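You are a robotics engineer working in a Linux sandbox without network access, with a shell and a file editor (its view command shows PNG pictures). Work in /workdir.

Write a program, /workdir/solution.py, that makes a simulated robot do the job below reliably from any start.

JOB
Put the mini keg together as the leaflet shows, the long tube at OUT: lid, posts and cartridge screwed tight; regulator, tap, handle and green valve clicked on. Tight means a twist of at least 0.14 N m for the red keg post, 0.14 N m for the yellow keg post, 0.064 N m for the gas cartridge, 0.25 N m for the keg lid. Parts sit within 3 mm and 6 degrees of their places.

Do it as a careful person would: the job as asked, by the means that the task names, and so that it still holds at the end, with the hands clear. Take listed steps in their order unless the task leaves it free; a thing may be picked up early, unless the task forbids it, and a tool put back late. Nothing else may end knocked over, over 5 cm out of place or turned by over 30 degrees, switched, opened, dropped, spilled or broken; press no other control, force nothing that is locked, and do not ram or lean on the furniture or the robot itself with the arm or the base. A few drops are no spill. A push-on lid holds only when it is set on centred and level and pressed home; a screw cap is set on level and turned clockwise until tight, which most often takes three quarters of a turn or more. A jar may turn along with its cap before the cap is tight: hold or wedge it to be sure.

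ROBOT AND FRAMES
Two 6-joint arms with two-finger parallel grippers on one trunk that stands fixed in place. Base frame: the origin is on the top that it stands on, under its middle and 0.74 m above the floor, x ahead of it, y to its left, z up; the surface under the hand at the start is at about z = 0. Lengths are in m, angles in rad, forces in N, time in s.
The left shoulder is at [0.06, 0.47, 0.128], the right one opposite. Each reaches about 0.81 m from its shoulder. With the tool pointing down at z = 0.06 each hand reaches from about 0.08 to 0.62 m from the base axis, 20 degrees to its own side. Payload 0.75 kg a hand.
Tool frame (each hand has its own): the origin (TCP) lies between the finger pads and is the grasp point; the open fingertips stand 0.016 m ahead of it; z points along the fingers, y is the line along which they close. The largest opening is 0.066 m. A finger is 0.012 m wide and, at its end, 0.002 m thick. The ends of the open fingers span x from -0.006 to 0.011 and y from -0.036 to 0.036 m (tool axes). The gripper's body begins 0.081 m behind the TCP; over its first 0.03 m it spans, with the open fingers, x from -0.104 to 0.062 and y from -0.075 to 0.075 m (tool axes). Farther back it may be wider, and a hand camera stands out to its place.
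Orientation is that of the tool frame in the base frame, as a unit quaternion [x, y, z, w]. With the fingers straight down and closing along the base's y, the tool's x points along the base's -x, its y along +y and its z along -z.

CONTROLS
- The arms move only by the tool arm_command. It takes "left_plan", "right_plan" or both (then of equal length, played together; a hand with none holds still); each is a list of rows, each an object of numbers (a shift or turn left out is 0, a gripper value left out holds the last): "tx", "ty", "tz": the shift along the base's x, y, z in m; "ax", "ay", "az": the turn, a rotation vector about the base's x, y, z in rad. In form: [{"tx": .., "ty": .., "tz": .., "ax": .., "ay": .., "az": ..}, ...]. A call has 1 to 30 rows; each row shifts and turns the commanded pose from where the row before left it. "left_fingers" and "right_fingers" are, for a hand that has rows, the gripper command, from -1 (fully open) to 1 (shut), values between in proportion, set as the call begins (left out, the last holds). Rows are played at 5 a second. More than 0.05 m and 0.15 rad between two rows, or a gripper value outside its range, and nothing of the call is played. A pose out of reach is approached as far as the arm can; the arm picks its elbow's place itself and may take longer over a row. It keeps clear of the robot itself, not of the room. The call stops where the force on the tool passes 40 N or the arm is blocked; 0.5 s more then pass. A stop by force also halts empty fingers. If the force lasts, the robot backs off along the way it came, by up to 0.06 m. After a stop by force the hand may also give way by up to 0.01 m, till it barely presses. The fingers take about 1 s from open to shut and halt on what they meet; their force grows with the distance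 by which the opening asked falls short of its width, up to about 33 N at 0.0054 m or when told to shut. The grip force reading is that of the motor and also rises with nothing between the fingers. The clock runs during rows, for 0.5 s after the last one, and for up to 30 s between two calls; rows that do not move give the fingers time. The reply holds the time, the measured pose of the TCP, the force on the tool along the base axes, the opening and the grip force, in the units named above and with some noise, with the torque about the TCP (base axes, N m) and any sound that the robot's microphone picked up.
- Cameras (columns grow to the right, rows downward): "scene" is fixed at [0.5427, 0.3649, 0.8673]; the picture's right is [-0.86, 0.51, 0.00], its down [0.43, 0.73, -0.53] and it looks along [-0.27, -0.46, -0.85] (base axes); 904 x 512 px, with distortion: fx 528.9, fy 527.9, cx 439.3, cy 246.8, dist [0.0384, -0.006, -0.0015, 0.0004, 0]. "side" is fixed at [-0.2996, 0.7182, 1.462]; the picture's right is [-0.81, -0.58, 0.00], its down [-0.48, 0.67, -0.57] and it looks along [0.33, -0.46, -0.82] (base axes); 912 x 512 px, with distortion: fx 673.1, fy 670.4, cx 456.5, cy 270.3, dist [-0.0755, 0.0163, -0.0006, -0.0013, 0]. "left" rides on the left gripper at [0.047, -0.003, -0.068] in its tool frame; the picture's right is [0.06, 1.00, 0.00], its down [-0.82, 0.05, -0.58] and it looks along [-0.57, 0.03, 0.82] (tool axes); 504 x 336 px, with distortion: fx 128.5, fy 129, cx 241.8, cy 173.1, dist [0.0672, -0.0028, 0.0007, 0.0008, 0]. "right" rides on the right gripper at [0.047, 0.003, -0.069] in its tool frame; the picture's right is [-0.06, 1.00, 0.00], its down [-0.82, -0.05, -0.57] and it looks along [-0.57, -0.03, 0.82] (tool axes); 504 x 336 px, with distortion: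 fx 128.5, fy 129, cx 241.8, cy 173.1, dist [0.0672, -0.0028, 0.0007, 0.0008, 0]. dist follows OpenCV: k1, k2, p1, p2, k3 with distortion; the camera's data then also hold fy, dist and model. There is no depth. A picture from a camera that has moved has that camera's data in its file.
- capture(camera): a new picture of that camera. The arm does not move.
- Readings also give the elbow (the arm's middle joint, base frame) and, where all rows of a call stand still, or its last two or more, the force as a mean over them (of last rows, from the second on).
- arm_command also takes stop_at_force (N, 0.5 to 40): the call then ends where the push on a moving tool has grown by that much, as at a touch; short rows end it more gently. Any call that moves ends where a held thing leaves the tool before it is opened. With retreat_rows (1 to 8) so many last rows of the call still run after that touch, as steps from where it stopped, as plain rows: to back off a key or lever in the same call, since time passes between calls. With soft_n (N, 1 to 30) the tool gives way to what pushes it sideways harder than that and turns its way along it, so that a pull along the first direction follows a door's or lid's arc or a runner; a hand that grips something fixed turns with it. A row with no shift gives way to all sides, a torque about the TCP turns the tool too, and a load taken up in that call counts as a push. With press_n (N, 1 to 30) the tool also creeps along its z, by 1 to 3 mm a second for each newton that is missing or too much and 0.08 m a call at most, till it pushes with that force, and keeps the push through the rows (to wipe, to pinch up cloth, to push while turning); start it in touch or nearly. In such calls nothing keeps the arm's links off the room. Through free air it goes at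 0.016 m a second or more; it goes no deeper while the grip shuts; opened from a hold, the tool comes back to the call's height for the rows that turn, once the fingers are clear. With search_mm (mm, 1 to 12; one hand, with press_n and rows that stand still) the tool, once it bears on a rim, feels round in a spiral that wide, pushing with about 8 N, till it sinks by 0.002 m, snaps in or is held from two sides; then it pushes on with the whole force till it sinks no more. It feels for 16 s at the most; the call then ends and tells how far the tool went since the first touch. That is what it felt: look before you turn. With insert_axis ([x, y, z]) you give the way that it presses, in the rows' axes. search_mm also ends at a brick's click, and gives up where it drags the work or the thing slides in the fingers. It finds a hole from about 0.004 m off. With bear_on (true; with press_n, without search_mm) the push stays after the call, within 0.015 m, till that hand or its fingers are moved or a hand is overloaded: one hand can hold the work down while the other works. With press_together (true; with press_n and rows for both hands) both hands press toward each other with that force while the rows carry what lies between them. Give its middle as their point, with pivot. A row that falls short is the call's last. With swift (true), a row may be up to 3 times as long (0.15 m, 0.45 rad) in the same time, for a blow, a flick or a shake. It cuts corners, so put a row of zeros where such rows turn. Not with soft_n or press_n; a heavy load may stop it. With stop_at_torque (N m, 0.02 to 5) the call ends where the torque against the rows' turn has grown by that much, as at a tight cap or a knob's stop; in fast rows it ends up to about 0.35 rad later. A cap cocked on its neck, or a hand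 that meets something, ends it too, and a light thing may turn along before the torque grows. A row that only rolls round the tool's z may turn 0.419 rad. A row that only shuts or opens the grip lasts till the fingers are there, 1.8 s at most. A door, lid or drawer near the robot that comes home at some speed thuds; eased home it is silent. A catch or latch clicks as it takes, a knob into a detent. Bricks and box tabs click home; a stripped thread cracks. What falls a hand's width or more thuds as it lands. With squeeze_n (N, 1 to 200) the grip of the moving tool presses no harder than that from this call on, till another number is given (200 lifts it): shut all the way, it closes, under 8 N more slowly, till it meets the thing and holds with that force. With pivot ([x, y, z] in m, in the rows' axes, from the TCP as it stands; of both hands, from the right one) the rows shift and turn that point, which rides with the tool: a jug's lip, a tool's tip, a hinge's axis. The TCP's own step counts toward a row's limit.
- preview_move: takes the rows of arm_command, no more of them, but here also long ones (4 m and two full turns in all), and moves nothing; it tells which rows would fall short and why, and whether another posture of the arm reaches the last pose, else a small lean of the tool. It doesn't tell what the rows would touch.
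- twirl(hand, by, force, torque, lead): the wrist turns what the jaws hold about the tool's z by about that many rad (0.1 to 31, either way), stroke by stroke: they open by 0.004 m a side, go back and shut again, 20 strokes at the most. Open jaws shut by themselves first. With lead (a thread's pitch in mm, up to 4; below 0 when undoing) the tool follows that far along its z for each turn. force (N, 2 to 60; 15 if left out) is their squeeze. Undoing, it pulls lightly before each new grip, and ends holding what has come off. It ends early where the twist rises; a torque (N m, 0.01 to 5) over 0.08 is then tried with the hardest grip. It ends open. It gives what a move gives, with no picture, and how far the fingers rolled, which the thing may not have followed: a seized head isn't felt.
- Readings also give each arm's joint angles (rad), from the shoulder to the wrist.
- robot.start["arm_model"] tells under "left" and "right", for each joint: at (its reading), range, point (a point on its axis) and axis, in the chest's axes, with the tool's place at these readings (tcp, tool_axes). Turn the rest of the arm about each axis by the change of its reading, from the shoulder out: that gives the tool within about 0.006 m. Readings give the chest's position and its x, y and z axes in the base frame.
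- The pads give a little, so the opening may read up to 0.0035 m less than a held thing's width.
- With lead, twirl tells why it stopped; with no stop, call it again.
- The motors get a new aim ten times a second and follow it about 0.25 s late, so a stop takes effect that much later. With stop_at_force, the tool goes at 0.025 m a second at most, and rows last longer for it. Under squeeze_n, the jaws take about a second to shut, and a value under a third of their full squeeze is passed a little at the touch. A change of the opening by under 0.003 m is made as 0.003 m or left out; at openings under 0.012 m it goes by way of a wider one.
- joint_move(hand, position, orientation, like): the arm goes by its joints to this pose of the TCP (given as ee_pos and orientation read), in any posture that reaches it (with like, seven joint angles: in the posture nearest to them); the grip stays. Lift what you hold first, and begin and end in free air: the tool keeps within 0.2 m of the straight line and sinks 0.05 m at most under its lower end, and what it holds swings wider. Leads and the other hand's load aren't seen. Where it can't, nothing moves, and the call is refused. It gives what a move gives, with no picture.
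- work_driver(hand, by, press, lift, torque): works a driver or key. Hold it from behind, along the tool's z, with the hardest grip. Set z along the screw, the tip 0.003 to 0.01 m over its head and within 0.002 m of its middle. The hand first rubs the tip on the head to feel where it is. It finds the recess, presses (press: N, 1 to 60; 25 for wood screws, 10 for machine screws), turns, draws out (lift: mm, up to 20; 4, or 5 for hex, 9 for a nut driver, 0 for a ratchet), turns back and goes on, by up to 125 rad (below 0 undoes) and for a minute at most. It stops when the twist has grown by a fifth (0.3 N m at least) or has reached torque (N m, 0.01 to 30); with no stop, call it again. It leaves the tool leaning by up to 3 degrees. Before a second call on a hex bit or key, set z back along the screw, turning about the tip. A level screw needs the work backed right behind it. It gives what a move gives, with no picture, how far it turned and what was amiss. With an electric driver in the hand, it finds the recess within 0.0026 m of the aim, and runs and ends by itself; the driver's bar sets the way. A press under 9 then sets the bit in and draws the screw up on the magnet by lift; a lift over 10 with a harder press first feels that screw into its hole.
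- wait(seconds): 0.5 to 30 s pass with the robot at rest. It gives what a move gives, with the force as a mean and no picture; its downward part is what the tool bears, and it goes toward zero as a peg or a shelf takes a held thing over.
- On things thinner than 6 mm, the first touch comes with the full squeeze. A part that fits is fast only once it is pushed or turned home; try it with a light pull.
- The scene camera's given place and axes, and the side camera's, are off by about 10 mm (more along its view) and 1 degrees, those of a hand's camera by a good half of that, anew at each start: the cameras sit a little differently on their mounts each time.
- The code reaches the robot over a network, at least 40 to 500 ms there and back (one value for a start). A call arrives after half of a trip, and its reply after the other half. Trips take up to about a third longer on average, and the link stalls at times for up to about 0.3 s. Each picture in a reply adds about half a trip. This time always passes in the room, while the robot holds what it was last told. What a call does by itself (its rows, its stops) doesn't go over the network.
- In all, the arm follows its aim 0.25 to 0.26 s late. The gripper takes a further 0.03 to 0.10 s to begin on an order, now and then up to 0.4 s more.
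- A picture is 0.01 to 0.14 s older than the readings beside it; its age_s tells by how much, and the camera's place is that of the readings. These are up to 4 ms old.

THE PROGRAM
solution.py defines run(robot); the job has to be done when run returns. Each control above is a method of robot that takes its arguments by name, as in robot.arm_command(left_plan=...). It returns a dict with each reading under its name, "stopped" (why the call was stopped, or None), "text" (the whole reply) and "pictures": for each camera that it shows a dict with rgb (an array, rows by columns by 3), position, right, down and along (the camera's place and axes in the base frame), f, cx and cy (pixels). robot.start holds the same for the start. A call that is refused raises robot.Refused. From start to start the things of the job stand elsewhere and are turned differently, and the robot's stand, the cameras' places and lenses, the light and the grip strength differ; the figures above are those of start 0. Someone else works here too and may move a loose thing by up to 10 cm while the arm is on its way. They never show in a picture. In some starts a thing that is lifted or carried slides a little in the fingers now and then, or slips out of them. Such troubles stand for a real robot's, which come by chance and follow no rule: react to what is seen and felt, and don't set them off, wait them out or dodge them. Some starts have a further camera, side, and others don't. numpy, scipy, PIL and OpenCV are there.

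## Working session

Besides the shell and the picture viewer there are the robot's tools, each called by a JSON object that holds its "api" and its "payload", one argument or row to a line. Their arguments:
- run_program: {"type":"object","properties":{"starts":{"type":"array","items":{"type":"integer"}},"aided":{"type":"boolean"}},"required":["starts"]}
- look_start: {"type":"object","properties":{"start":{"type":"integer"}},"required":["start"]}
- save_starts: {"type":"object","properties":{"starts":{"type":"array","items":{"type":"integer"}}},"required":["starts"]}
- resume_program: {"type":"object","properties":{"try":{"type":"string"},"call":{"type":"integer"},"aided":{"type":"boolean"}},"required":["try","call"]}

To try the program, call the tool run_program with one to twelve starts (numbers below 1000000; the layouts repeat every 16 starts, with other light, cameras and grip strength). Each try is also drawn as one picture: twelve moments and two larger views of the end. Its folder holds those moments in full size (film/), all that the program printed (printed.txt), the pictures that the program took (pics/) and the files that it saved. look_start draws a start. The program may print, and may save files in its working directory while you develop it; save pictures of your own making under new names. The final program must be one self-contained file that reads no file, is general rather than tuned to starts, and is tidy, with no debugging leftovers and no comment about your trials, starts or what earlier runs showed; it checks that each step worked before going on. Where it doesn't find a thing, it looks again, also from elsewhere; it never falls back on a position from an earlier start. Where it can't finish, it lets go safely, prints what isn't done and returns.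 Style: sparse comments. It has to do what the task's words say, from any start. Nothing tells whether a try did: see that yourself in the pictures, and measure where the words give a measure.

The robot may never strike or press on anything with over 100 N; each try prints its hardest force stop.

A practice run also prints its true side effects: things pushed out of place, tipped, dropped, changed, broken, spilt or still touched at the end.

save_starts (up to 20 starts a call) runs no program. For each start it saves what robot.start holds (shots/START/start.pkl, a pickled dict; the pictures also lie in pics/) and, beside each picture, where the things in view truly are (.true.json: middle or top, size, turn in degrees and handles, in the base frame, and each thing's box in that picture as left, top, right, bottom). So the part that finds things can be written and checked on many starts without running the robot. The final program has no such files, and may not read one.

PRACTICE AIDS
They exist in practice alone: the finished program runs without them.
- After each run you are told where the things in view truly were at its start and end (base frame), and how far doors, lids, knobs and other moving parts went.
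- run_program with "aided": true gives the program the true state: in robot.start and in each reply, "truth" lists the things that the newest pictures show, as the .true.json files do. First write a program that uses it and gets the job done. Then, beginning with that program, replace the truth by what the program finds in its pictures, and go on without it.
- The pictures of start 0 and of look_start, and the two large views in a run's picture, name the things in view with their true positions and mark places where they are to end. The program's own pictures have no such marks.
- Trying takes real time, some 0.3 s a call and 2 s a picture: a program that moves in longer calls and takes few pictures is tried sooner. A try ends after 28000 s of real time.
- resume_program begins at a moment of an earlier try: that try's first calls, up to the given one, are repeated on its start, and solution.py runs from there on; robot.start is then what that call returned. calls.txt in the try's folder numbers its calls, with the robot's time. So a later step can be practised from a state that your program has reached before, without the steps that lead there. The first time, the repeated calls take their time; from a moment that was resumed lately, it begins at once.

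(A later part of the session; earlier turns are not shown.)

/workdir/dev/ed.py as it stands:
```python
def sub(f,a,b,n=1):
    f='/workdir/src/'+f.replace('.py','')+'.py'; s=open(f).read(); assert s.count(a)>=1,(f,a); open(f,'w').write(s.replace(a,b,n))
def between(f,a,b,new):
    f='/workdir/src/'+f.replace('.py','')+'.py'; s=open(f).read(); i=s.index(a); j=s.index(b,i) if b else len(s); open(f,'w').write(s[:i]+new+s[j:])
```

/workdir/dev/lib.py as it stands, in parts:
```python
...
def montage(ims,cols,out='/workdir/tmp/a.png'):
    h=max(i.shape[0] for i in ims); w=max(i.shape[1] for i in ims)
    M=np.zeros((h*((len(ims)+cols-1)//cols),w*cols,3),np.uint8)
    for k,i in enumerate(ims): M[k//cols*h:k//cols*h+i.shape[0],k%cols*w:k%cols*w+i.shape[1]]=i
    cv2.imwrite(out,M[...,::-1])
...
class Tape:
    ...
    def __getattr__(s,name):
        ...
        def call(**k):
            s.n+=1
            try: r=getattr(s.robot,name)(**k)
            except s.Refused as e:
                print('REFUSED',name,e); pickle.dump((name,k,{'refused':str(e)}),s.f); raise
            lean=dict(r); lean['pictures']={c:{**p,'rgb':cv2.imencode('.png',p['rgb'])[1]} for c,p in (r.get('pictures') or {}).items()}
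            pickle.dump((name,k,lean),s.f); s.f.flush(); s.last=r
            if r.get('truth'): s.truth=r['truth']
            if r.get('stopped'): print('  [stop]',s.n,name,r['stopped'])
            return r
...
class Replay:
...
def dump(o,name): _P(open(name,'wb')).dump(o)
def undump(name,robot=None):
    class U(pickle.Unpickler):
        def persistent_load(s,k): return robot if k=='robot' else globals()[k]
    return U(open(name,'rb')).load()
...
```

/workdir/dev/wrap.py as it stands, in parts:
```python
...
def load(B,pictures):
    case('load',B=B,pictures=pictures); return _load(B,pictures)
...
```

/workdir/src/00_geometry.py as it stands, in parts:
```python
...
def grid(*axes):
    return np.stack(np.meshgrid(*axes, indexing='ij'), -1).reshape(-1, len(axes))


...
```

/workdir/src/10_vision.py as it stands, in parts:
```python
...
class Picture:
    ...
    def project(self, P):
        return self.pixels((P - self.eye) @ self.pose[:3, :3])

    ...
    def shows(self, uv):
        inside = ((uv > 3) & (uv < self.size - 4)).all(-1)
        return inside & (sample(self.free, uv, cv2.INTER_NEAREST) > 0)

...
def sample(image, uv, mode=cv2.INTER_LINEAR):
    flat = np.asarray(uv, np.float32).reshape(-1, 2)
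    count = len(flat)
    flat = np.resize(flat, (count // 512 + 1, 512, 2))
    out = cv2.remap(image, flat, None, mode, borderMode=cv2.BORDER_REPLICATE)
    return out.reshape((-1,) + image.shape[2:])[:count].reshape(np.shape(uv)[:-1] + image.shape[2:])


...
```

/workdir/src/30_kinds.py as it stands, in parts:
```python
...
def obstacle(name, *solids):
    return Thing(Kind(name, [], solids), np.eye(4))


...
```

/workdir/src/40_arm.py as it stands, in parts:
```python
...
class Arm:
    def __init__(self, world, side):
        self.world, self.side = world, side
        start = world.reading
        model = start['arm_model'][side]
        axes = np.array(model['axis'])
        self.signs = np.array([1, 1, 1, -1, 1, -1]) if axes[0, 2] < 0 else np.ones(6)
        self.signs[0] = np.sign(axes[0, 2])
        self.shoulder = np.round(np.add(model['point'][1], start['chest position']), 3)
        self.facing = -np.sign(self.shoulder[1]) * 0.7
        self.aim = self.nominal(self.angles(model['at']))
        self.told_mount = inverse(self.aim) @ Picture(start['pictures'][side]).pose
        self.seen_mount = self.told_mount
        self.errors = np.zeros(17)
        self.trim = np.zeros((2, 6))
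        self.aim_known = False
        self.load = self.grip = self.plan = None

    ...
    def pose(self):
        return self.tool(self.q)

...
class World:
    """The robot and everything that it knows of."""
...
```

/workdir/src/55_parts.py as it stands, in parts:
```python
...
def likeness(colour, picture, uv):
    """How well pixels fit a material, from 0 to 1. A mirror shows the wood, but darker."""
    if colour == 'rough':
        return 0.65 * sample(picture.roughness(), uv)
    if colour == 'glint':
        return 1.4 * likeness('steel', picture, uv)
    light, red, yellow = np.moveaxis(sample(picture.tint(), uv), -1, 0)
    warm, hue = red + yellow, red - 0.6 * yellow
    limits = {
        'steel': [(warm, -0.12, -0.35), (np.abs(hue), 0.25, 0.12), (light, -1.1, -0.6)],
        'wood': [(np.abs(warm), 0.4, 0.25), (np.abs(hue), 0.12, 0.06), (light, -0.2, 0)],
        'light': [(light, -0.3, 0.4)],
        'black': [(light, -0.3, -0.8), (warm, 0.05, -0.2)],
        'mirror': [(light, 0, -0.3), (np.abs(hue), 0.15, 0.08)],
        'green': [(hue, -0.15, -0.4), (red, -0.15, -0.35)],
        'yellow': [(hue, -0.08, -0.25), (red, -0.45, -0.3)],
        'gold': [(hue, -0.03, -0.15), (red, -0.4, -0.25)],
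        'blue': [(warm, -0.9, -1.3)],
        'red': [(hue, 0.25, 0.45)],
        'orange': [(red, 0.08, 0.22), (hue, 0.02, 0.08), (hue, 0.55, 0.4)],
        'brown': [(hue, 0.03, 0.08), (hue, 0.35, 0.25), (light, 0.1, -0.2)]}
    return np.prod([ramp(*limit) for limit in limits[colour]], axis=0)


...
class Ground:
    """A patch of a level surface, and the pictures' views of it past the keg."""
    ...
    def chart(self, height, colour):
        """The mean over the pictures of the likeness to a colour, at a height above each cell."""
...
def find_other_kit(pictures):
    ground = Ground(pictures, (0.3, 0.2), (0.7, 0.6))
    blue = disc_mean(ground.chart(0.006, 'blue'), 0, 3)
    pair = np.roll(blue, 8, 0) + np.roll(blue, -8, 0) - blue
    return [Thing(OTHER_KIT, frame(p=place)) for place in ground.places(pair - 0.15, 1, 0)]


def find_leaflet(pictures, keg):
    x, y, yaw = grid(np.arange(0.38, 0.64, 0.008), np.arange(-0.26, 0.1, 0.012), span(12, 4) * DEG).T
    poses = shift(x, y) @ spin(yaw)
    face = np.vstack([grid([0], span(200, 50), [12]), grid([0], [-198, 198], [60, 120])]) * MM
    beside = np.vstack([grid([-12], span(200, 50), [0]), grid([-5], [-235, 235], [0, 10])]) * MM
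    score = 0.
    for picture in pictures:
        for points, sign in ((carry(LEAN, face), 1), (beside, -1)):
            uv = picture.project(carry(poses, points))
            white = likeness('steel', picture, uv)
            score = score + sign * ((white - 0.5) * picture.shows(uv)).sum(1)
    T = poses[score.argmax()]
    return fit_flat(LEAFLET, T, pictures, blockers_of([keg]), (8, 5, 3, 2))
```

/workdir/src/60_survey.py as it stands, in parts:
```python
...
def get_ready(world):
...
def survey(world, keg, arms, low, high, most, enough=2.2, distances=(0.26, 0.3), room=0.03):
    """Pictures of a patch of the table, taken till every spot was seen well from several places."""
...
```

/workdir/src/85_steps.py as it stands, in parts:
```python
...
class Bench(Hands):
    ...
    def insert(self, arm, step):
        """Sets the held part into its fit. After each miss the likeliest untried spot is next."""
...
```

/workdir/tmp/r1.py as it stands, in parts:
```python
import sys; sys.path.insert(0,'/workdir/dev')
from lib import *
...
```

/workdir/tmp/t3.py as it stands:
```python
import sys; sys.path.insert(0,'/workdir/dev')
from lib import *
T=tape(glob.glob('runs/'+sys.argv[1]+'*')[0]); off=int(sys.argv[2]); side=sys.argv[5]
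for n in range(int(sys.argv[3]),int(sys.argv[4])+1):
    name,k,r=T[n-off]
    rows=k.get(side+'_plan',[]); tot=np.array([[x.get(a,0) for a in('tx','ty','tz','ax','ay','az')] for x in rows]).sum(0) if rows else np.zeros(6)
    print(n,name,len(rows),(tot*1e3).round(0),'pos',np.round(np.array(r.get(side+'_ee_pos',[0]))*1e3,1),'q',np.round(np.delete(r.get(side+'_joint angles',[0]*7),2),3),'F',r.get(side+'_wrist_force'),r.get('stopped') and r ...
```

{"api": "run_program", "payload": {
  "starts": [86,87,88,89,90,91,92,93],
  "aided": true
}}

```text
start 86: the program ran to its end; ended at 1917 s after 1122 calls; force stops 0; side effects: none; picture: runs/063_start86/film.png
truly, at the start (base frame, m): mini keg middle [0.349, -0.107, 0.063], turned -88.0 degrees; short dip tube middle [0.303, 0.155, 0.018], turned -27.0 degrees; long dip tube middle [0.454, 0.134, 0.057], turned -91.0 degrees; poppet valve middle [0.223, 0.139, 0.013], turned 0.0 degrees; poppet valve middle [0.492, -0.205, 0.013], turned 148.0 degrees; lid gasket middle [0.522, -0.427, 0.003], turned -64.0 degrees; keg lid middle [0.342, -0.308, 0.007], turned 9.0 degrees; relief valve middle [0.395, -0.435, 0.009], turned 72.0 degrees; red keg post middle [0.363, 0.064, 0.013], turned 130.0 degrees; yellow keg post middle [0.176, -0.19, 0.013], turned 10.0 degrees; gas regulator middle [0.2, -0.115, 0.014], turned -63.0 degrees; tap coupler middle [0.256, -0.387, 0.01], turned -140.0 degrees; tap handle middle [0.423, -0.33, 0.011], turned -46.0 degrees; gas cartridge middle [0.152, -0.023, 0.009], turned -37.0 degrees; pear brew jar middle [0.482, 0.532, 0.061], turned -90.0 degrees; white plug middle [0.399, 0.431, 0.006], turned -180.0 degrees
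truly, at the end (base frame, m): mini keg middle [0.348, -0.107, 0.063], turned -89.0 degrees; short dip tube middle [0.346, -0.049, 0.108], turned -174.0 degrees; long dip tube middle [0.349, -0.165, 0.073], turned -38.0 degrees; poppet valve middle [0.346, -0.049, 0.132], turned -75.0 degrees; poppet valve middle [0.35, -0.165, 0.132], turned -57.0 degrees; lid gasket middle [0.348, -0.108, 0.115], turned 88.0 degrees; keg lid middle [0.348, -0.107, 0.125], turned 42.0 degrees; relief valve middle [0.348, -0.107, 0.137], turned -70.0 degrees; red keg post middle [0.346, -0.049, 0.129], turned 165.0 degrees; yellow keg post middle [0.349, -0.165, 0.129], turned -46.0 degrees; gas regulator middle [0.343, -0.049, 0.152], turned -87.0 degrees; tap coupler middle [0.332, -0.166, 0.149], turned -86.0 degrees; tap handle middle [0.349, -0.165, 0.183], turned -119.0 degrees; gas cartridge middle [0.346, -0.049, 0.191], turned 149.0 degrees; white plug middle [0.359, 0.431, 0.006], turned -180.0 degrees; pear brew jar middle [0.482, 0.532, 0.061], turned -90.0 degrees
  [stop] 316 arm_command stopped in row 5 (right hand): the torque grew by the amount asked; the commanded pose is now the measured one
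  [stop] 355 arm_command stopped in row 3 (right hand): it sank and bears again, or is held from two sides; the commanded pose is now the measured one

start 87: the program ran to its end; ended at 2573 s after 1428 calls; force stops 0; side effects: none; picture: runs/063_start87/film.png
truly, at the start (base frame, m): mini keg middle [0.274, -0.083, 0.063], turned -166.0 degrees; short dip tube middle [0.278, 0.226, 0.018], turned -1.0 degrees; long dip tube middle [0.408, 0.211, 0.057], turned -87.0 degrees; poppet valve middle [0.43, 0.239, 0.013], turned -162.0 degrees; poppet valve middle [0.428, -0.24, 0.013], turned 77.0 degrees; lid gasket middle [0.109, -0.243, 0.003], turned 162.0 degrees; keg lid middle [0.228, -0.303, 0.007], turned -94.0 degrees; relief valve middle [0.457, -0.106, 0.009], turned -90.0 degrees; red keg post middle [0.298, 0.09, 0.013], turned 16.0 degrees; yellow keg post middle [0.129, -0.066, 0.013], turned -179.0 degrees; gas regulator middle [0.143, 0.264, 0.014], turned -63.0 degrees; tap coupler middle [0.301, -0.416, 0.01], turned -17.0 degrees; tap handle middle [0.342, -0.304, 0.011], turned 130.0 degrees; gas cartridge middle [0.163, 0.066, 0.009], turned 168.0 degrees; tube block middle [0.412, 0.157, 0.011], turned -87.0 degrees; cartridge block middle [0.218, 0.15, 0.015], turned -90.0 degrees
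truly, at the end (base frame, m): mini keg middle [0.273, -0.084, 0.063], turned -165.0 degrees; long dip tube middle [0.217, -0.099, 0.073], turned -5.0 degrees; poppet valve middle [0.329, -0.069, 0.132], turned -158.0 degrees; poppet valve middle [0.217, -0.099, 0.132], turned 89.0 degrees; lid gasket middle [0.274, -0.084, 0.115], turned 116.0 degrees; keg lid middle [0.273, -0.084, 0.125], turned 157.0 degrees; relief valve middle [0.273, -0.084, 0.137], turned -45.0 degrees; red keg post middle [0.329, -0.069, 0.129], turned 56.0 degrees; yellow keg post middle [0.217, -0.099, 0.129], turned -54.0 degrees; gas regulator middle [0.328, -0.066, 0.152], turned -164.0 degrees; tap coupler middle [0.214, -0.082, 0.149], turned -168.0 degrees; tap handle middle [0.217, -0.099, 0.183], turned -117.0 degrees; gas cartridge middle [0.329, -0.069, 0.191], turned -151.0 degrees; white lead middle [0.329, 0.384, 0.003]; white plug middle [0.309, 0.481, 0.006], turned 180.0 degrees; white plug middle [0.349, 0.481, 0.006], turned -180.0 degrees
  [stop] 356 arm_command stopped in row 11 (right hand): the held thing left the tool; the commanded pose is now the measured one
  [stop] 398 arm_command stopped in row 3 (right hand): it sank and bears again, or is held from two sides; the commanded pose is now the measured one

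start 88: the program ran to its end; ended at 2040 s after 1178 calls; force stops 0; side effects: none; picture: runs/063_start88/film.png
truly, at the start (base frame, m): mini keg middle [0.298, -0.06, 0.063], turned -90.0 degrees; short dip tube middle [0.382, 0.251, 0.018], turned 178.0 degrees; long dip tube middle [0.398, 0.204, 0.057], turned -90.0 degrees; poppet valve middle [0.455, 0.159, 0.013], turned -173.0 degrees; poppet valve middle [0.22, 0.249, 0.013], turned -154.0 degrees; lid gasket middle [0.111, -0.182, 0.003], turned 105.0 degrees; keg lid middle [0.402, -0.304, 0.007], turned -91.0 degrees; relief valve middle [0.42, -0.031, 0.009], turned 125.0 degrees; red keg post middle [0.33, 0.116, 0.013], turned -22.0 degrees; yellow keg post middle [0.175, -0.091, 0.013], turned 109.0 degrees; gas regulator middle [0.279, 0.265, 0.014], turned 32.0 degrees; tap coupler middle [0.401, -0.401, 0.01], turned -153.0 degrees; tap handle middle [0.234, -0.264, 0.011], turned -38.0 degrees; gas cartridge middle [0.132, 0.214, 0.009], turned 161.0 degrees; tube block middle [0.398, 0.15, 0.011], turned -90.0 degrees; valve block middle [0.428, -0.2, 0.008], turned -90.0 degrees
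truly, at the end (base frame, m): mini keg middle [0.298, -0.06, 0.063], turned -90.0 degrees; short dip tube middle [0.298, -0.002, 0.108], turned -113.0 degrees; long dip tube middle [0.298, -0.118, 0.073], turned 0.0 degrees; poppet valve middle [0.297, -0.118, 0.132], turned -126.0 degrees; lid gasket middle [0.298, -0.061, 0.115], turned -46.0 degrees; keg lid middle [0.298, -0.06, 0.125], turned -82.0 degrees; relief valve middle [0.298, -0.06, 0.137], turned 163.0 degrees; red keg post middle [0.298, -0.002, 0.129], turned 62.0 degrees; yellow keg post middle [0.298, -0.118, 0.129], turned -13.0 degrees; gas regulator middle [0.295, -0.002, 0.152], turned -92.0 degrees; tap coupler middle [0.28, -0.118, 0.149], turned -91.0 degrees; tap handle middle [0.298, -0.118, 0.183], turned -135.0 degrees; gas cartridge middle [0.298, -0.002, 0.191], turned 42.0 degrees; white lead middle [0.329, 0.384, 0.003]; white plug middle [0.309, 0.481, 0.006], turned 180.0 degrees; white plug middle [0.349, 0.481, 0.006], turned -180.0 degrees
  [stop] 311 arm_command stopped in row 6 (right hand): the torque grew by the amount asked; the commanded pose is now the measured one
  [stop] 314 arm_command stopped in row 5 (right hand): the torque grew by the amount asked; the commanded pose is now the measured one
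  [stop] 349 arm_command stopped in row 1 (right hand): the force on the tool changed by as much as was asked; the commanded pose now lies on the row's line, as far along as the tool got

start 89: the program ran to its end; ended at 2158 s after 1193 calls; force stops 0; side effects: none; picture: runs/063_start89/film.png
truly, at the start (base frame, m): mini keg middle [0.346, -0.119, 0.063], turned -94.0 degrees; short dip tube middle [0.581, 0.184, 0.018], turned -46.0 degrees; long dip tube middle [0.407, 0.16, 0.057], turned -83.0 degrees; poppet valve middle [0.465, 0.015, 0.013], turned 80.0 degrees; poppet valve middle [0.489, 0.092, 0.013], turned 123.0 degrees; lid gasket middle [0.187, -0.392, 0.003], turned -43.0 degrees; keg lid middle [0.357, -0.401, 0.007], turned 29.0 degrees; relief valve middle [0.172, -0.233, 0.009], turned 41.0 degrees; red keg post middle [0.333, 0.022, 0.013], turned -84.0 degrees; yellow keg post middle [0.128, -0.176, 0.013], turned -39.0 degrees; gas regulator middle [0.186, -0.081, 0.014], turned -7.0 degrees; tap coupler middle [0.455, -0.466, 0.01], turned -3.0 degrees; tap handle middle [0.496, -0.144, 0.011], turned -32.0 degrees; gas cartridge middle [0.115, 0.087, 0.009], turned -164.0 degrees; cartridge block middle [0.268, 0.1, 0.015], turned -90.0 degrees; tube block middle [0.413, 0.107, 0.011], turned -83.0 degrees
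truly, at the end (base frame, m): mini keg middle [0.346, -0.12, 0.063], turned -94.0 degrees; short dip tube middle [0.351, -0.062, 0.108], turned -95.0 degrees; long dip tube middle [0.342, -0.178, 0.073], turned -18.0 degrees; poppet valve middle [0.342, -0.178, 0.132], turned 105.0 degrees; poppet valve middle [0.351, -0.062, 0.132], turned 42.0 degrees; lid gasket middle [0.346, -0.12, 0.115], turned -137.0 degrees; keg lid middle [0.346, -0.12, 0.125], turned 67.0 degrees; relief valve middle [0.346, -0.12, 0.136], turned -50.0 degrees; red keg post middle [0.351, -0.062, 0.129], turned 159.0 degrees; yellow keg post middle [0.342, -0.178, 0.129], turned -54.0 degrees; gas regulator middle [0.347, -0.062, 0.152], turned -93.0 degrees; tap coupler middle [0.325, -0.177, 0.149], turned -92.0 degrees; tap handle middle [0.342, -0.178, 0.183], turned -159.0 degrees; gas cartridge middle [0.351, -0.062, 0.191], turned 127.0 degrees; white plug middle [0.359, 0.431, 0.006], turned -180.0 degrees; pear brew jar middle [0.482, 0.532, 0.061], turned -90.0 degrees
  [stop] 305 arm_command stopped in row 6 (right hand): the torque grew by the amount asked; the commanded pose is now the measured one
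  [stop] 344 arm_command stopped in row 3 (right hand): it sank and bears again, or is held from two sides; the commanded pose is now the measured one

start 90: the program ran to its end; ended at 2177 s after 1441 calls; force stops 0; side effects: none; picture: runs/063_start90/film.png
truly, at the start (base frame, m): mini keg middle [0.414, -0.109, 0.063], turned -166.0 degrees; short dip tube middle [0.461, 0.139, 0.018], turned 143.0 degrees; long dip tube middle [0.422, 0.167, 0.057], turned -84.0 degrees; poppet valve middle [0.212, 0.024, 0.013], turned -109.0 degrees; poppet valve middle [0.521, 0.205, 0.013], turned 97.0 degrees; lid gasket middle [0.136, -0.211, 0.003], turned -19.0 degrees; keg lid middle [0.387, -0.28, 0.007], turned -95.0 degrees; relief valve middle [0.518, 0.054, 0.009], turned 97.0 degrees; red keg post middle [0.234, -0.023, 0.013], turned -170.0 degrees; yellow keg post middle [0.243, -0.176, 0.013], turned -149.0 degrees; gas regulator middle [0.15, -0.11, 0.014], turned -83.0 degrees; tap coupler middle [0.382, -0.42, 0.01], turned -51.0 degrees; tap handle middle [0.243, -0.362, 0.011], turned -40.0 degrees; gas cartridge middle [0.175, 0.091, 0.009], turned -77.0 degrees; pear brew jar middle [0.482, 0.532, 0.061], turned -90.0 degrees; white plug middle [0.399, 0.431, 0.006], turned -180.0 degrees
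truly, at the end (base frame, m): mini keg middle [0.417, -0.121, 0.063], turned -175.0 degrees; short dip tube middle [0.475, -0.115, 0.108], turned -176.0 degrees; long dip tube middle [0.36, -0.126, 0.073], turned -30.0 degrees; poppet valve middle [0.36, -0.126, 0.132], turned -151.0 degrees; poppet valve middle [0.475, -0.116, 0.132], turned 130.0 degrees; lid gasket middle [0.417, -0.121, 0.115], turned -71.0 degrees; keg lid middle [0.417, -0.121, 0.125], turned -79.0 degrees; relief valve middle [0.417, -0.121, 0.137], turned 125.0 degrees; red keg post middle [0.475, -0.115, 0.129], turned -86.0 degrees; yellow keg post middle [0.359, -0.126, 0.129], turned 141.0 degrees; gas regulator middle [0.475, -0.112, 0.152], turned -175.0 degrees; tap coupler middle [0.358, -0.109, 0.149], turned -175.0 degrees; tap handle middle [0.359, -0.126, 0.183], turned -134.0 degrees; gas cartridge middle [0.475, -0.115, 0.191], turned 138.0 degrees; white plug middle [0.359, 0.431, 0.006], turned -180.0 degrees; white plug middle [0.399, 0.431, 0.006], turned -180.0 degrees
  [stop] 365 arm_command stopped in row 3 (left hand): it sank and bears again, or is held from two sides; the commanded pose is now the measured one

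start 91: the program ran to its end; ended at 2021 s after 1224 calls; force stops 0; side effects: none; picture: runs/063_start91/film.png
truly, at the start (base frame, m): mini keg middle [0.241, -0.024, 0.063], turned -88.0 degrees; short dip tube middle [0.437, 0.281, 0.018], turned -116.0 degrees; long dip tube middle [0.425, 0.147, 0.057], turned -82.0 degrees; poppet valve middle [0.221, 0.209, 0.013], turned -86.0 degrees; poppet valve middle [0.205, -0.158, 0.013], turned -30.0 degrees; lid gasket middle [0.473, -0.394, 0.003], turned 156.0 degrees; keg lid middle [0.316, -0.223, 0.007], turned 72.0 degrees; relief valve middle [0.46, -0.277, 0.009], turned 141.0 degrees; red keg post middle [0.281, 0.166, 0.013], turned 104.0 degrees; yellow keg post middle [0.338, -0.153, 0.017], turned -104.0 degrees; gas regulator middle [0.406, 0.22, 0.014], turned 36.0 degrees; tap coupler middle [0.108, -0.259, 0.01], turned 141.0 degrees; tap handle middle [0.444, -0.136, 0.011], turned 176.0 degrees; gas cartridge middle [0.179, 0.153, 0.036], turned -101.0 degrees; tube block middle [0.432, 0.094, 0.011], turned -82.0 degrees; cartridge block middle [0.179, 0.153, 0.015], turned -101.0 degrees
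truly, at the end (base frame, m): mini keg middle [0.241, -0.024, 0.063], turned -88.0 degrees; short dip tube middle [0.24, 0.034, 0.108], turned -146.0 degrees; long dip tube middle [0.243, -0.082, 0.073], turned -9.0 degrees; poppet valve middle [0.24, 0.035, 0.132], turned -97.0 degrees; lid gasket middle [0.241, -0.024, 0.115], turned 102.0 degrees; keg lid middle [0.241, -0.024, 0.125], turned 86.0 degrees; relief valve middle [0.241, -0.024, 0.136], turned -60.0 degrees; red keg post middle [0.239, 0.034, 0.129], turned 32.0 degrees; yellow keg post middle [0.243, -0.082, 0.129], turned -98.0 degrees; gas regulator middle [0.236, 0.034, 0.152], turned -87.0 degrees; tap coupler middle [0.226, -0.083, 0.149], turned -85.0 degrees; tap handle middle [0.243, -0.082, 0.183], turned -107.0 degrees; gas cartridge middle [0.239, 0.034, 0.191], turned -100.0 degrees; white lead middle [0.329, 0.384, 0.003]; white plug middle [0.349, 0.481, 0.006], turned -180.0 degrees; white plug middle [0.309, 0.481, 0.006], turned 180.0 degrees
  [stop] 367 arm_command stopped in row 3 (right hand): it sank and bears again, or is held from two sides; the commanded pose is now the measured one

start 92: the program ran to its end; ended at 239 s after 110 calls; force stops 0; side effects: none; picture: runs/063_start92/film.png
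truly, at the start (base frame, m): mini keg middle [0.297, -0.081, 0.063], turned -86.0 degrees; short dip tube middle [0.458, 0.22, 0.018], turned 59.0 degrees; long dip tube middle [0.398, 0.204, 0.057], turned -90.0 degrees; poppet valve middle [0.218, 0.08, 0.013], turned -25.0 degrees; poppet valve middle [0.451, -0.035, 0.013], turned 174.0 degrees; lid gasket middle [0.096, -0.011, 0.003], turned -47.0 degrees; keg lid middle [0.258, -0.364, 0.007], turned 163.0 degrees; relief valve middle [0.439, -0.096, 0.009], turned -149.0 degrees; red keg post middle [0.334, 0.07, 0.013], turned 52.0 degrees; yellow keg post middle [0.302, -0.293, 0.013], turned -144.0 degrees; gas regulator middle [0.295, 0.208, 0.014], turned 91.0 degrees; tap coupler middle [0.363, -0.314, 0.01], turned -120.0 degrees; tap handle middle [0.116, -0.318, 0.011], turned -93.0 degrees; gas cartridge middle [0.288, 0.132, 0.009], turned 22.0 degrees; pear brew jar middle [0.432, 0.582, 0.061], turned -90.0 degrees; red plug middle [0.381, 0.481, 0.007], turned -180.0 degrees
truly, at the end (base frame, m): mini keg middle [0.297, -0.081, 0.063], turned -86.0 degrees; short dip tube middle [0.458, 0.22, 0.018], turned 59.0 degrees; long dip tube middle [0.398, 0.204, 0.057], turned -90.0 degrees; poppet valve middle [0.218, 0.08, 0.013], turned -25.0 degrees; poppet valve middle [0.451, -0.035, 0.013], turned 174.0 degrees; lid gasket middle [0.096, -0.011, 0.003], turned -47.0 degrees; keg lid middle [0.258, -0.364, 0.007], turned 163.0 degrees; relief valve middle [0.439, -0.096, 0.009], turned -149.0 degrees; red keg post middle [0.334, 0.07, 0.013], turned 52.0 degrees; yellow keg post middle [0.302, -0.293, 0.013], turned -144.0 degrees; gas regulator middle [0.295, 0.208, 0.014], turned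 91.0 degrees; tap coupler middle [0.363, -0.314, 0.01], turned -120.0 degrees; tap handle middle [0.116, -0.318, 0.011], turned -93.0 degrees; gas cartridge middle [0.288, 0.132, 0.009], turned 22.0 degrees; white lead middle [0.329, 0.384, 0.003]; white plug middle [0.309, 0.481, 0.006], turned 180.0 degrees
  [stop] 108 arm_command stopped in row 7 (right hand): the arm was blocked (upper arm on something outside); the commanded pose is now the measured one
Stopped: stopped in row 7 (right hand): the arm was blocked (upper arm on something outside); the commanded pose is now the measured one.
Not done: gasket, lid, green valve, short tube, long tube, poppet, poppet, red post, yellow post, regulator, tap, cartridge, handle

start 93: the program ran to its end; ended at 2271 s after 1422 calls; force stops 0; side effects: none; picture: runs/063_start93/film.png
truly, at the start (base frame, m): mini keg middle [0.318, -0.063, 0.063], turned -95.0 degrees; short dip tube middle [0.283, 0.162, 0.018], turned 46.0 degrees; long dip tube middle [0.401, 0.218, 0.057], turned -76.0 degrees; poppet valve middle [0.233, 0.094, 0.013], turned -20.0 degrees; poppet valve middle [0.446, -0.078, 0.013], turned -179.0 degrees; lid gasket middle [0.248, -0.366, 0.003], turned 140.0 degrees; keg lid middle [0.249, -0.274, 0.007], turned -65.0 degrees; relief valve middle [0.242, -0.377, 0.01], turned 9.0 degrees; red keg post middle [0.303, 0.072, 0.013], turned 150.0 degrees; yellow keg post middle [0.115, -0.102, 0.013], turned 20.0 degrees; gas regulator middle [0.161, 0.046, 0.014], turned 111.0 degrees; tap coupler middle [0.527, -0.349, 0.01], turned -15.0 degrees; tap handle middle [0.131, -0.243, 0.011], turned 114.0 degrees; gas cartridge middle [0.212, 0.235, 0.009], turned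 -64.0 degrees; pear brew jar middle [0.432, 0.582, 0.061], turned -90.0 degrees; white plug middle [0.309, 0.481, 0.006], turned -180.0 degrees
truly, at the end (base frame, m): mini keg middle [0.319, -0.062, 0.063], turned -95.0 degrees; short dip tube middle [0.324, -0.004, 0.108], turned 163.0 degrees; long dip tube middle [0.313, -0.119, 0.073], turned 172.0 degrees; poppet valve middle [0.324, -0.004, 0.132], turned 5.0 degrees; lid gasket middle [0.318, -0.062, 0.115], turned -35.0 degrees; keg lid middle [0.319, -0.062, 0.125], turned -75.0 degrees; relief valve middle [0.319, -0.062, 0.136], turned -158.0 degrees; red keg post middle [0.324, -0.004, 0.129], turned 176.0 degrees; yellow keg post middle [0.313, -0.119, 0.129], turned -36.0 degrees; gas regulator middle [0.321, -0.004, 0.152], turned -94.0 degrees; tap coupler middle [0.296, -0.117, 0.149], turned -98.0 degrees; tap handle middle [0.313, -0.119, 0.183], turned 122.0 degrees; gas cartridge middle [0.324, -0.004, 0.191], turned 156.0 degrees; white lead middle [0.329, 0.384, 0.003]; white plug middle [0.309, 0.481, 0.006], turned -180.0 degrees; white plug middle [0.349, 0.481, 0.006], turned -180.0 degrees
  [stop] 307 arm_command stopped in row 6 (right hand): the torque grew by the amount asked; the commanded pose is now the measured one
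  [stop] 310 arm_command stopped in row 5 (right hand): the torque grew by the amount asked; the commanded pose is now the measured one
  [stop] 313 arm_command stopped in row 5 (right hand): the torque grew by the amount asked; the commanded pose is now the measured one
  [stop] 350 arm_command stopped in row 1 (right hand): the force on the tool changed by as much as was asked; the commanded pose now lies on the row's line, as far along as the tool got
  [stop] 1103 arm_command stopped in row 6 (right hand): the torque grew by the amount asked; the commanded pose is now the measured one
```

```bash
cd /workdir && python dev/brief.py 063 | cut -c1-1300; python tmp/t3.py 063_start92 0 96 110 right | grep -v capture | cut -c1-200
```

```text
063_start86  #175| gask r2.2 +14.5 s0.71 #218| lid r0.3 +5.4 s0.57 T44,20,S73@2.07 #323| valv r2.1 +4.3 #365| sho l1.2 +22.0 #426| lon r2.4 +92.2 !!476:the long tube is not in its seat!! #490| popp l0.8 +0.9 s0.22 #532| popp r0.1 +1.4 s0.42 #578| s0.31 red l3.2 S +5.1 s0.69 T11,27,29@3.08 #719| s0.27 yel r4.9 +4.6 s0.65 T6,22,44@3.02 #855| regu r22.1 > regu r2.7 +6.8 #909| tap r4.3 +7.3 #950| cart l3.5 +2.9 s0.66 T10,17,17@3.08 #1075| hand r2.2 +1.7 #1115|
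063_start87  #180| gask r2.2 +14.3 s0.67 #224| lid r0.3 S -7.7 S +5.4 S s0.60 T3,43,72@2.05 #340| valv l11.1 > !!356:stopped in row 11 (right hand): the held thing left the tool!! valv r1.9 +1.5 #403| sho l1.4 +20.3 !!450:the short tube is not in its seat!! #466| lon l1.1 +92.4 #519| popp l5.3 +0.5 s0.27 #566| popp r0.1 +1.6 s0.35 #609| s0.36 red l1.6 -11.7 +6.8 s0.59 T9,24,28@3.00 #766| s0.24 yel r3.6 S S S -10.6 -11.4 S -10.7 -11.1 S +4.1 s0.57 T19,29,37@3.08 #953| regu l17.2 > regu l0.8 +6.0 #1010| tap r1.9 -19.1 S -16.6 S -17.7 S -18.1 S -17.8 S -17.4 S -19.7 S -18.6 S -16.8 S -17.5 S -17.8 S -17.9 !!1193:the tap does not go in!! S tap r2.0 S +4.7 #1252| cart l3.3 +3.5 s0.74 T9,11,21@3.06 #1381| hand r1.1 +4.9 #1422|
063_start88  #167| gask r2.2 +14.1 s0.69 #213| lid r0.3 +5.4 s0.55 TS43,21,S67@2.12 #321| valv r3.2 +5.6 #359| sho l1.3 +21.6 #408| lon l2.6 -104.8 +91.2 !!483:the long tube is not in its seat!! #498| popp l0.4 +1.2 s0.26 #538| popp l1.4 +1.2 s0.45 #583| s0.31 red l2.7 +6.5 s0.55 T9,23,26@3.00 #719| s0.23 yel r3.0 +6.6 s0.54 T16,30,30@3.07 #855| regu l17.4 > regu l0.3 +7.0 #922| tap r1.9 S -17.7 +7.0 #979| cart l2.0 +4.2 s0.76 T5,14,18@3.12 #1114| hand r1.1 -10.5 +4.5 #1172|
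063_start89  #170| gask r6.1 +14.9 s0.73 #208| lid r0.3 S +5.5 s0.49 T3,1,S77@2.03 #311| valv r6.2 S +0.6 #349| sho l1.3 +22.4 #396| lon r2.7 S +90.4 #449| popp l0.9 +-0.5 s0.31 #492| popp r2.2 +1.6 s0.35 #537| s0.33 red rinf > red l1.2 -13.9 -12.4 -12.0 +6.5 s0.50 T16,22,27@3.08 #731| s0.25 yel r1.3 +6.4 s0.57 T9,23,23@3.03 #872| regu r21.3 > regu r2.9 -17.1 +4.1 #942| tap r2.9 +7.2 #985| cart l2.1 -9.4 +3.9 s0.68 T7,13,13@3.04 #1125| hand rinf > hand r1.0 +4.5 #1185|
063_start90  #174| gask r2.4 +14.2 s0.67 #218| lid r0.3 +5.0 s0.56 T4,37,68@2.06 #317| valv rinf > valv l2.1 +4.3 !!375:something holds the hand up!! #383| sho r6.0 S -34.1 -32.6 -34.2 S -27.8 -25.7 -26.4 -33.1 +24.7 #611| lon l2.7 +92.5 #664| popp l5.0 +-0.7 s0.28 #717| popp r0.1 +1.7 s0.31 #764| s0.23 red r1.7 -12.3 +6.3 s0.61 T12,29,44@3.08 #968| s0.30 yel r2.0 S +6.5 s0.56 T14,27,46@3.08 #1111| regu r2.9 -14.6 +6.0 #1159| tap r2.0 S S S +5.5 #1202| cart l5.6 +4.9 S s0.73 T5,18,17@3.00 #1394| hand r2.1 +2.2 #1435|
063_start91  #171| gask r2.2 +14.0 s0.61 #219| lid r0.3 +5.2 s0.53 T5,48,63@2.09 #319| valv r10.4 > valv r1.7 S +4.6 #377| sho l1.1 +20.6 #434| lon l1.1 +92.4 !!495:the long tube is not in its seat!! #509| popp l0.0 +1.9 s0.35 #556| popp r0.2 +1.6 s0.33 #604| s0.29 red l2.3 -12.7 +6.5 s0.45 T15,24,28@3.00 #768| s0.32 yel r0.0 S -14.8 +7.3 s0.54 T16,27,43@3.08 #918| regu l17.4 > regu l0.1 +6.9 #982| tap r2.9 S -16.8 S +6.8 #1037| cart l0.1 +4.6 s0.75 T8,13,15@3.03 #1156| hand r8.0 > hand r1.0 +4.1 #1218|
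063_start92 
063_start93  SEARCH(cartridge) #170| gask r3.6 +14.1 s0.73 #211| lid r0.3 +5.5 s0.54 TS61,27,S91@2.17 #320| valv r1.6 +5.3 #360| sho l1.2 +21.9 #408| lon l2.4 +91.0 !!459:the long tube is not in its seat!! #473| popp r0.6 +0.8 s0.31 #524| popp r0.5 +1.1 s0.33 #568| s0.28 red l1.6 +7.1 S s0.47 T11,26,46@3.04 #705| s0.30 yel r3.5 S S +6.0 S s0.65 T8,22,43@3.02 #844| regu l17.5 > S regu l0.7 +6.5 #905| tap r1.8 S +6.8 #946| cart l5.4 +2.2 s0.69 TS19,24@3.07 #1110| hand r4.0 -9.9 -10.6 -10.1 -10.5 -11.0 -10.7 -10.7 -10.6 -10.7 -10.5 -11.0 S -11.0 !!1302:the handle does not go in!! hand r1.4 -9.7 -9.0 -9.8 -8.6 +1.4 #1416|
96 arm_command 0 [0. 0. 0. 0. 0. 0.] pos [ 324.1 -423.5  313.3] q [ 0.176 -0.454  1.752 -0.003  1.553  0.002] F [0.4, 0.0, 0.7] None
98 arm_command 0 [0. 0. 0. 0. 0. 0.] pos [ 324.  -423.5  313.4] q [ 0.176 -0.454  1.752 -0.003  1.553  0.002] F [0.1, 0.0, 0.5] None
100 joint_move 0 [0. 0. 0. 0. 0. 0.] pos [ 324.  -423.5  313.4] q [ 0.176 -0.454  1.752 -0.003  1.553  0.002] F [0.1, 0.2, -0.1] None
101 arm_command 0 [0. 0. 0. 0. 0. 0.] pos [ 324.  -423.5  313.5] q [ 0.176 -0.456  1.752 -0.003  1.553  0.002] F [0.6, 0.0, -0.6] None
102 arm_command 11 [ -40.   52. -266.   26.  581. -459.] pos [ 285.6 -372.9   50.6] q [ 0.291 -0.026  2.265  0.157  1.126  0.522] F [1.5, -1.3, 2.0] None
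104 arm_command 17 [ -24.   22.    7. -738. -596. -868.] pos [ 258.5 -350.9   56.3] q [ 0.881 -0.003  2.302 -0.422  1.23   2.466] F [0.5, -0.9, 2.2] None
106 arm_command 11 [ -12.   -6.    1.    1.  -29. 1051.] pos [ 247.  -358.5   56.5] q [ 1.009 -0.36   2.665 -0.717  0.855  1.81 ] F [1.2, 3.2, 0.3] None
108 arm_command 12 [-118.   29.    5.  278.  458. -333.] pos [ 150.6 -336.2   84.2] q [ 1.098 -0.55   2.576 -0.11   1.133  1.787] F [-1.0, -1.3, 1.0] stopped in row 7 (right hand):
109 joint_move 0 [0. 0. 0. 0. 0. 0.] pos [ 150.8 -336.2   84.2] q [ 1.098 -0.55   2.576 -0.11   1.133  1.787] F [-1.7, -1.6, -0.3] None
110 arm_command 10 [ 175.  -89.  231.  -33. -240.  803.] pos [ 323.4 -420.7  312. ] q [ 0.187 -0.454  1.756 -0.003  1.553  0.009] F [-2.7, 0.2, -3.1] None
```

View /workdir/runs/063_start92/film.png

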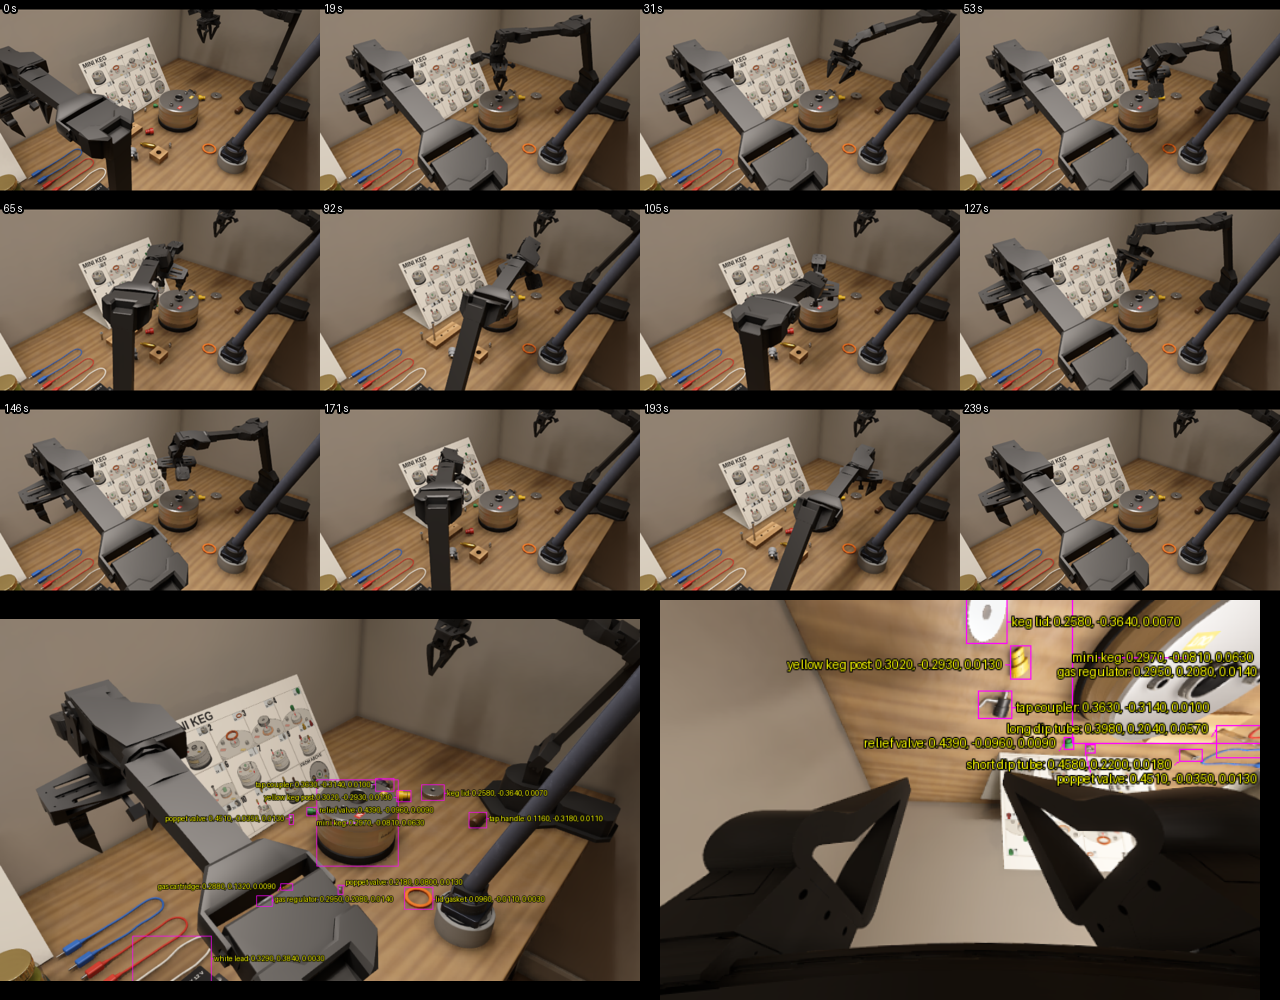

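```bash
cd /workdir && cat > tmp/w1.py <<'E'
import sys; sys.path.insert(0,'/workdir/dev')
from lib import *
ims=[]
for n in range(16):
    S=pickle.load(open(f'shots/{n}/start.pkl','rb'))
    xs,ys=np.arange(-0.3,0.9,0.004),np.arange(-0.9,-0.3,0.004)
    cells=grid(xs,ys,[0]).reshape(len(xs),-1,3)
    best=None
    for cam in ('scene','side'):
        if cam not in S['pictures']: continue
        p=Picture(S['pictures'][cam]); uv=p.project(cells); im=sample(p.rgb,uv)*p.shows(uv)[...,None]
        sc=p.shows(uv)[:,50:90].mean()
        if best is None or sc>best[0]: best=(sc,im,cam)
    im=best[1].astype(np.uint8).copy()
    for y in (-0.7,-0.64,-0.6): im[::6,int((y+0.9)/0.004)]=(0,255,0)
    im[int(0.99/0.004),::6]=(0,255,0)
    cv2.putText(im,f'{n} {best[2]}',(2,12),0,.45,(255,255,0),1)
    ims.append(im); print(n,S['arm_model']['right']['point'][1],S['chest position'])
montage(ims,8)
E
python tmp/w1.py | head -4
```

```text
0 [0.06, -0.47, 0.0] [0.0, 0.0002, 0.1279]
1 [0.06, -0.47, 0.0] [0.0002, 0.0001, 0.1281]
2 [0.06, -0.47, 0.0] [0.0002, 0.0002, 0.1279]
3 [0.06, -0.47, 0.0] [0.0, -0.0001, 0.1281]
```

View /workdir/tmp/a.png

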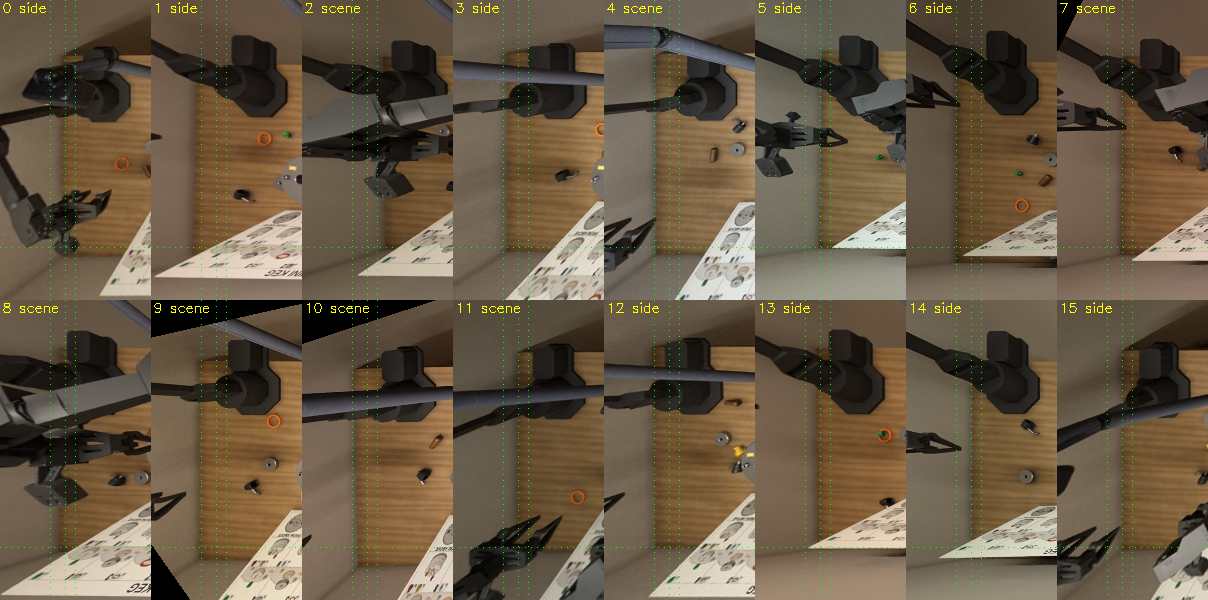

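```bash
cd /workdir && cat tmp/p4.py | head -20; ls tmp/*.pkl | head -30; cat > tmp/w2.py <<'E'
import sys; sys.path.insert(0,'/workdir/dev')
import lib
from lib import *
os.chdir('/workdir/tmp')
for run in sorted(glob.glob('/workdir/runs/063*')):
    R=ROBOT[0]=Replay(run); w=World(R); keg,unknown=get_ready(w)
    pics=survey(w,keg,w.arms,WORK_LOW,WORK_HIGH,10)
    dump(dict(pics=pics,keg=keg),f'sv_{run[-2:]}.pkl'); print(run,len(pics),flush=True)
E
time python tmp/w2.py
```

```text
import sys; sys.path.insert(0,'/workdir/dev')
from lib import *
import lib; lib.note=lambda *a:None
from multiprocessing import Pool
def one(f):
    S=undump(f); B=S['B']; w=B.world; pics=S.get('pics') or S['pictures']
    w.things=[t for t in w.things if (not isinstance(t.kind,Part) or t in getattr(B,'seated',[])) and not len(t.kind.holes) and t.kind is not OTHER_KIT]
    w.things+=find_other_kit(pics); ground=Ground(pics,WORK_LOW,WORK_HIGH,keg=B.keg)
    for kind in BLOCKS: w.things += find_block(kind, ground, w.things)
    G=find_parts(PARTS, ground, w.things, 0.2); out=f[-11:-4]+' B%d'%sum(len(t.kind.holes)>0 for t in w.things)
    truth=S['truth'] if 'sv_' in f else [dict(name=n,centre=c) for n,c in (('short dip tube',(.296,.219,.005)),('long dip tube',(.196,.157,.005)),('poppet valve',(.187,.203,.005)),('poppet valve',(.465,.015,.013)))]
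    for kind in dict.fromkeys(PARTS):
        ts=[t for t in truth if NAMES.get(t['name']) is kind]; gs=[g for g in G if g.kind is kind]
        if not ts: continue
        out+=' '+kind.name[:3]
        for g in gs:
            e=min(norm(g.middle-t['centre']) for t in ts)*1e3; out+=f' {g.score*100:.0f}'+('' if e<(9 if kind in(TAP,REGULATOR) else 5)+(kind is TAP)*14 else f'[{e:.0f}]')
        out+=' MISS'*(PARTS.count(kind)-len(gs))
    return out
with Pool(2) as p: print('\n'.join(p.map(one,sorted(glob.glob('tmp/sv_*.pkl'))+glob.glob('runs/054*/cases/*survey.pkl'))))
tmp/c1.pkl
tmp/close.pkl
tmp/h2.pkl
tmp/keg.pkl
tmp/keg2.pkl
tmp/ports.pkl
tmp/sc_039_start49.pkl
tmp/sc_039_start50.pkl
tmp/sc_039_start51.pkl
tmp/sc_039_start52.pkl
tmp/sc_039_start53.pkl
tmp/sc_039_start55.pkl
tmp/sc_041_start56.pkl
tmp/sc_041_start57.pkl
tmp/sc_041_start58.pkl
tmp/sc_041_start59.pkl
tmp/scene16.pkl
tmp/scene18.pkl
tmp/scene19.pkl
tmp/scene21.pkl
tmp/scene22.pkl
tmp/scene24.pkl
tmp/scene25.pkl
tmp/scene26.pkl
tmp/scene28.pkl
tmp/scene29.pkl
tmp/scene30.pkl
tmp/scene31.pkl
tmp/sets.pkl
tmp/sv_039_start49.pkl
/workdir/runs/063_start86 17
/workdir/runs/063_start87 18
/workdir/runs/063_start88 15
/workdir/runs/063_start89 16
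/workdir/runs/063_start90 17
/workdir/runs/063_start91 17
/workdir/runs/063_start92 20
/workdir/runs/063_start93 16
real	1m24.188s
user	1m22.872s
sys	0m0.854s
```

```bash
cd /workdir && for n in 86 87 88 89 90 91 92 93; do mv tmp/sv_$n.pkl tmp/wall_$n.pkl; done; python - <<'E'
import sys; sys.path.insert(0,'dev')
from ed import *
sub('55_parts.py',"""        'light': [""","""        'table': [(np.abs(warm), 0.3, 0.15)],
        'light': [""")
sub('55_parts.py','''def find_leaflet(''','''def find_wall(pictures):
    """The wall beside the right arm: it stands where the table's wood is last seen."""
    ground = Ground(pictures, (0.2, -0.8), (0.5, WORK_LOW[1]))
    edge = ground.ys[np.cumsum(ground.chart(0, 'table').mean(0) - 0.3).argmin()] / MM
    return obstacle('wall', box((-300, -900, 0), (900, edge + 5, 900)))


def find_leaflet(''')
E
cat > tmp/w3.py <<'E'
import sys; sys.path.insert(0,'/workdir/dev')
from lib import *
for f in sorted(glob.glob('tmp/wall_*.pkl')+glob.glob('tmp/sv_*.pkl')):
    S=undump(f); pics=S.get('pics') or S['pictures']
    g=Ground(pics,(0.2,-0.8),(0.5,-0.58)); prof=g.chart(0,'table').mean(0)
    s=find_wall(pics).kind.solids[0]; k=find_other_kit(pics)
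    print(f[-6:-4],int(f[-6:-4])%16,round((s.place[1,3]+s.half[1])*1e3),k and np.round(k[0].pose[:2,3]*1e3),''.join(str(min(int(v*10),9)) for v in prof[::2]))
E
python tmp/w3.py
```

```text
49 1 -748 [528. 383.] 000000000137888888888888888999999999999999999
50 2 -643 [480. 480.] 000000001111111111111111111111049999999999999
51 3 -695 [470. 433.] 111112222222222222211788888899999999999999999
52 4 -695 [470. 433.] 000000111111111111111688999999999999999999999
53 5 -643 [475. 478.] 000000000000011111111111111111139999999999999
55 7 -643 [473. 485.] 000000000000000000000000000000039999999999999
56 8 -648 [480. 480.] 000000000000000000000000000000599999999999999
57 9 -690 [520. 435.] 000000000001000100000188888889999999999999999
58 10 -770 [530. 428.] 222222333333333322224888888888888888888888888
59 11 -643 [473. 483.] 000000000000000000000001111111169999999999999
86 6 -693 [523. 428.] 011111111111111111100588888889999999999999999
87 7 -645 [473. 485.] 111111111111111122222222211111169999888888999
88 8 -645 [478. 480.] 000000000000000000000110111110288898889999999
89 9 -690 [518. 440.] 000000000000000000001267888888888888888899999
90 10 -695 [530. 435.] 000000000000001111111557778888888888888888899
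91 11 -645 [475. 483.] 000000000000000001101100111111169998888999999
92 12 -668 [473. 485.] 000000000111111111111111223333257777778888888
93 13 -645 [480. 475.] 000000000000000000000000000000299999999999999
```

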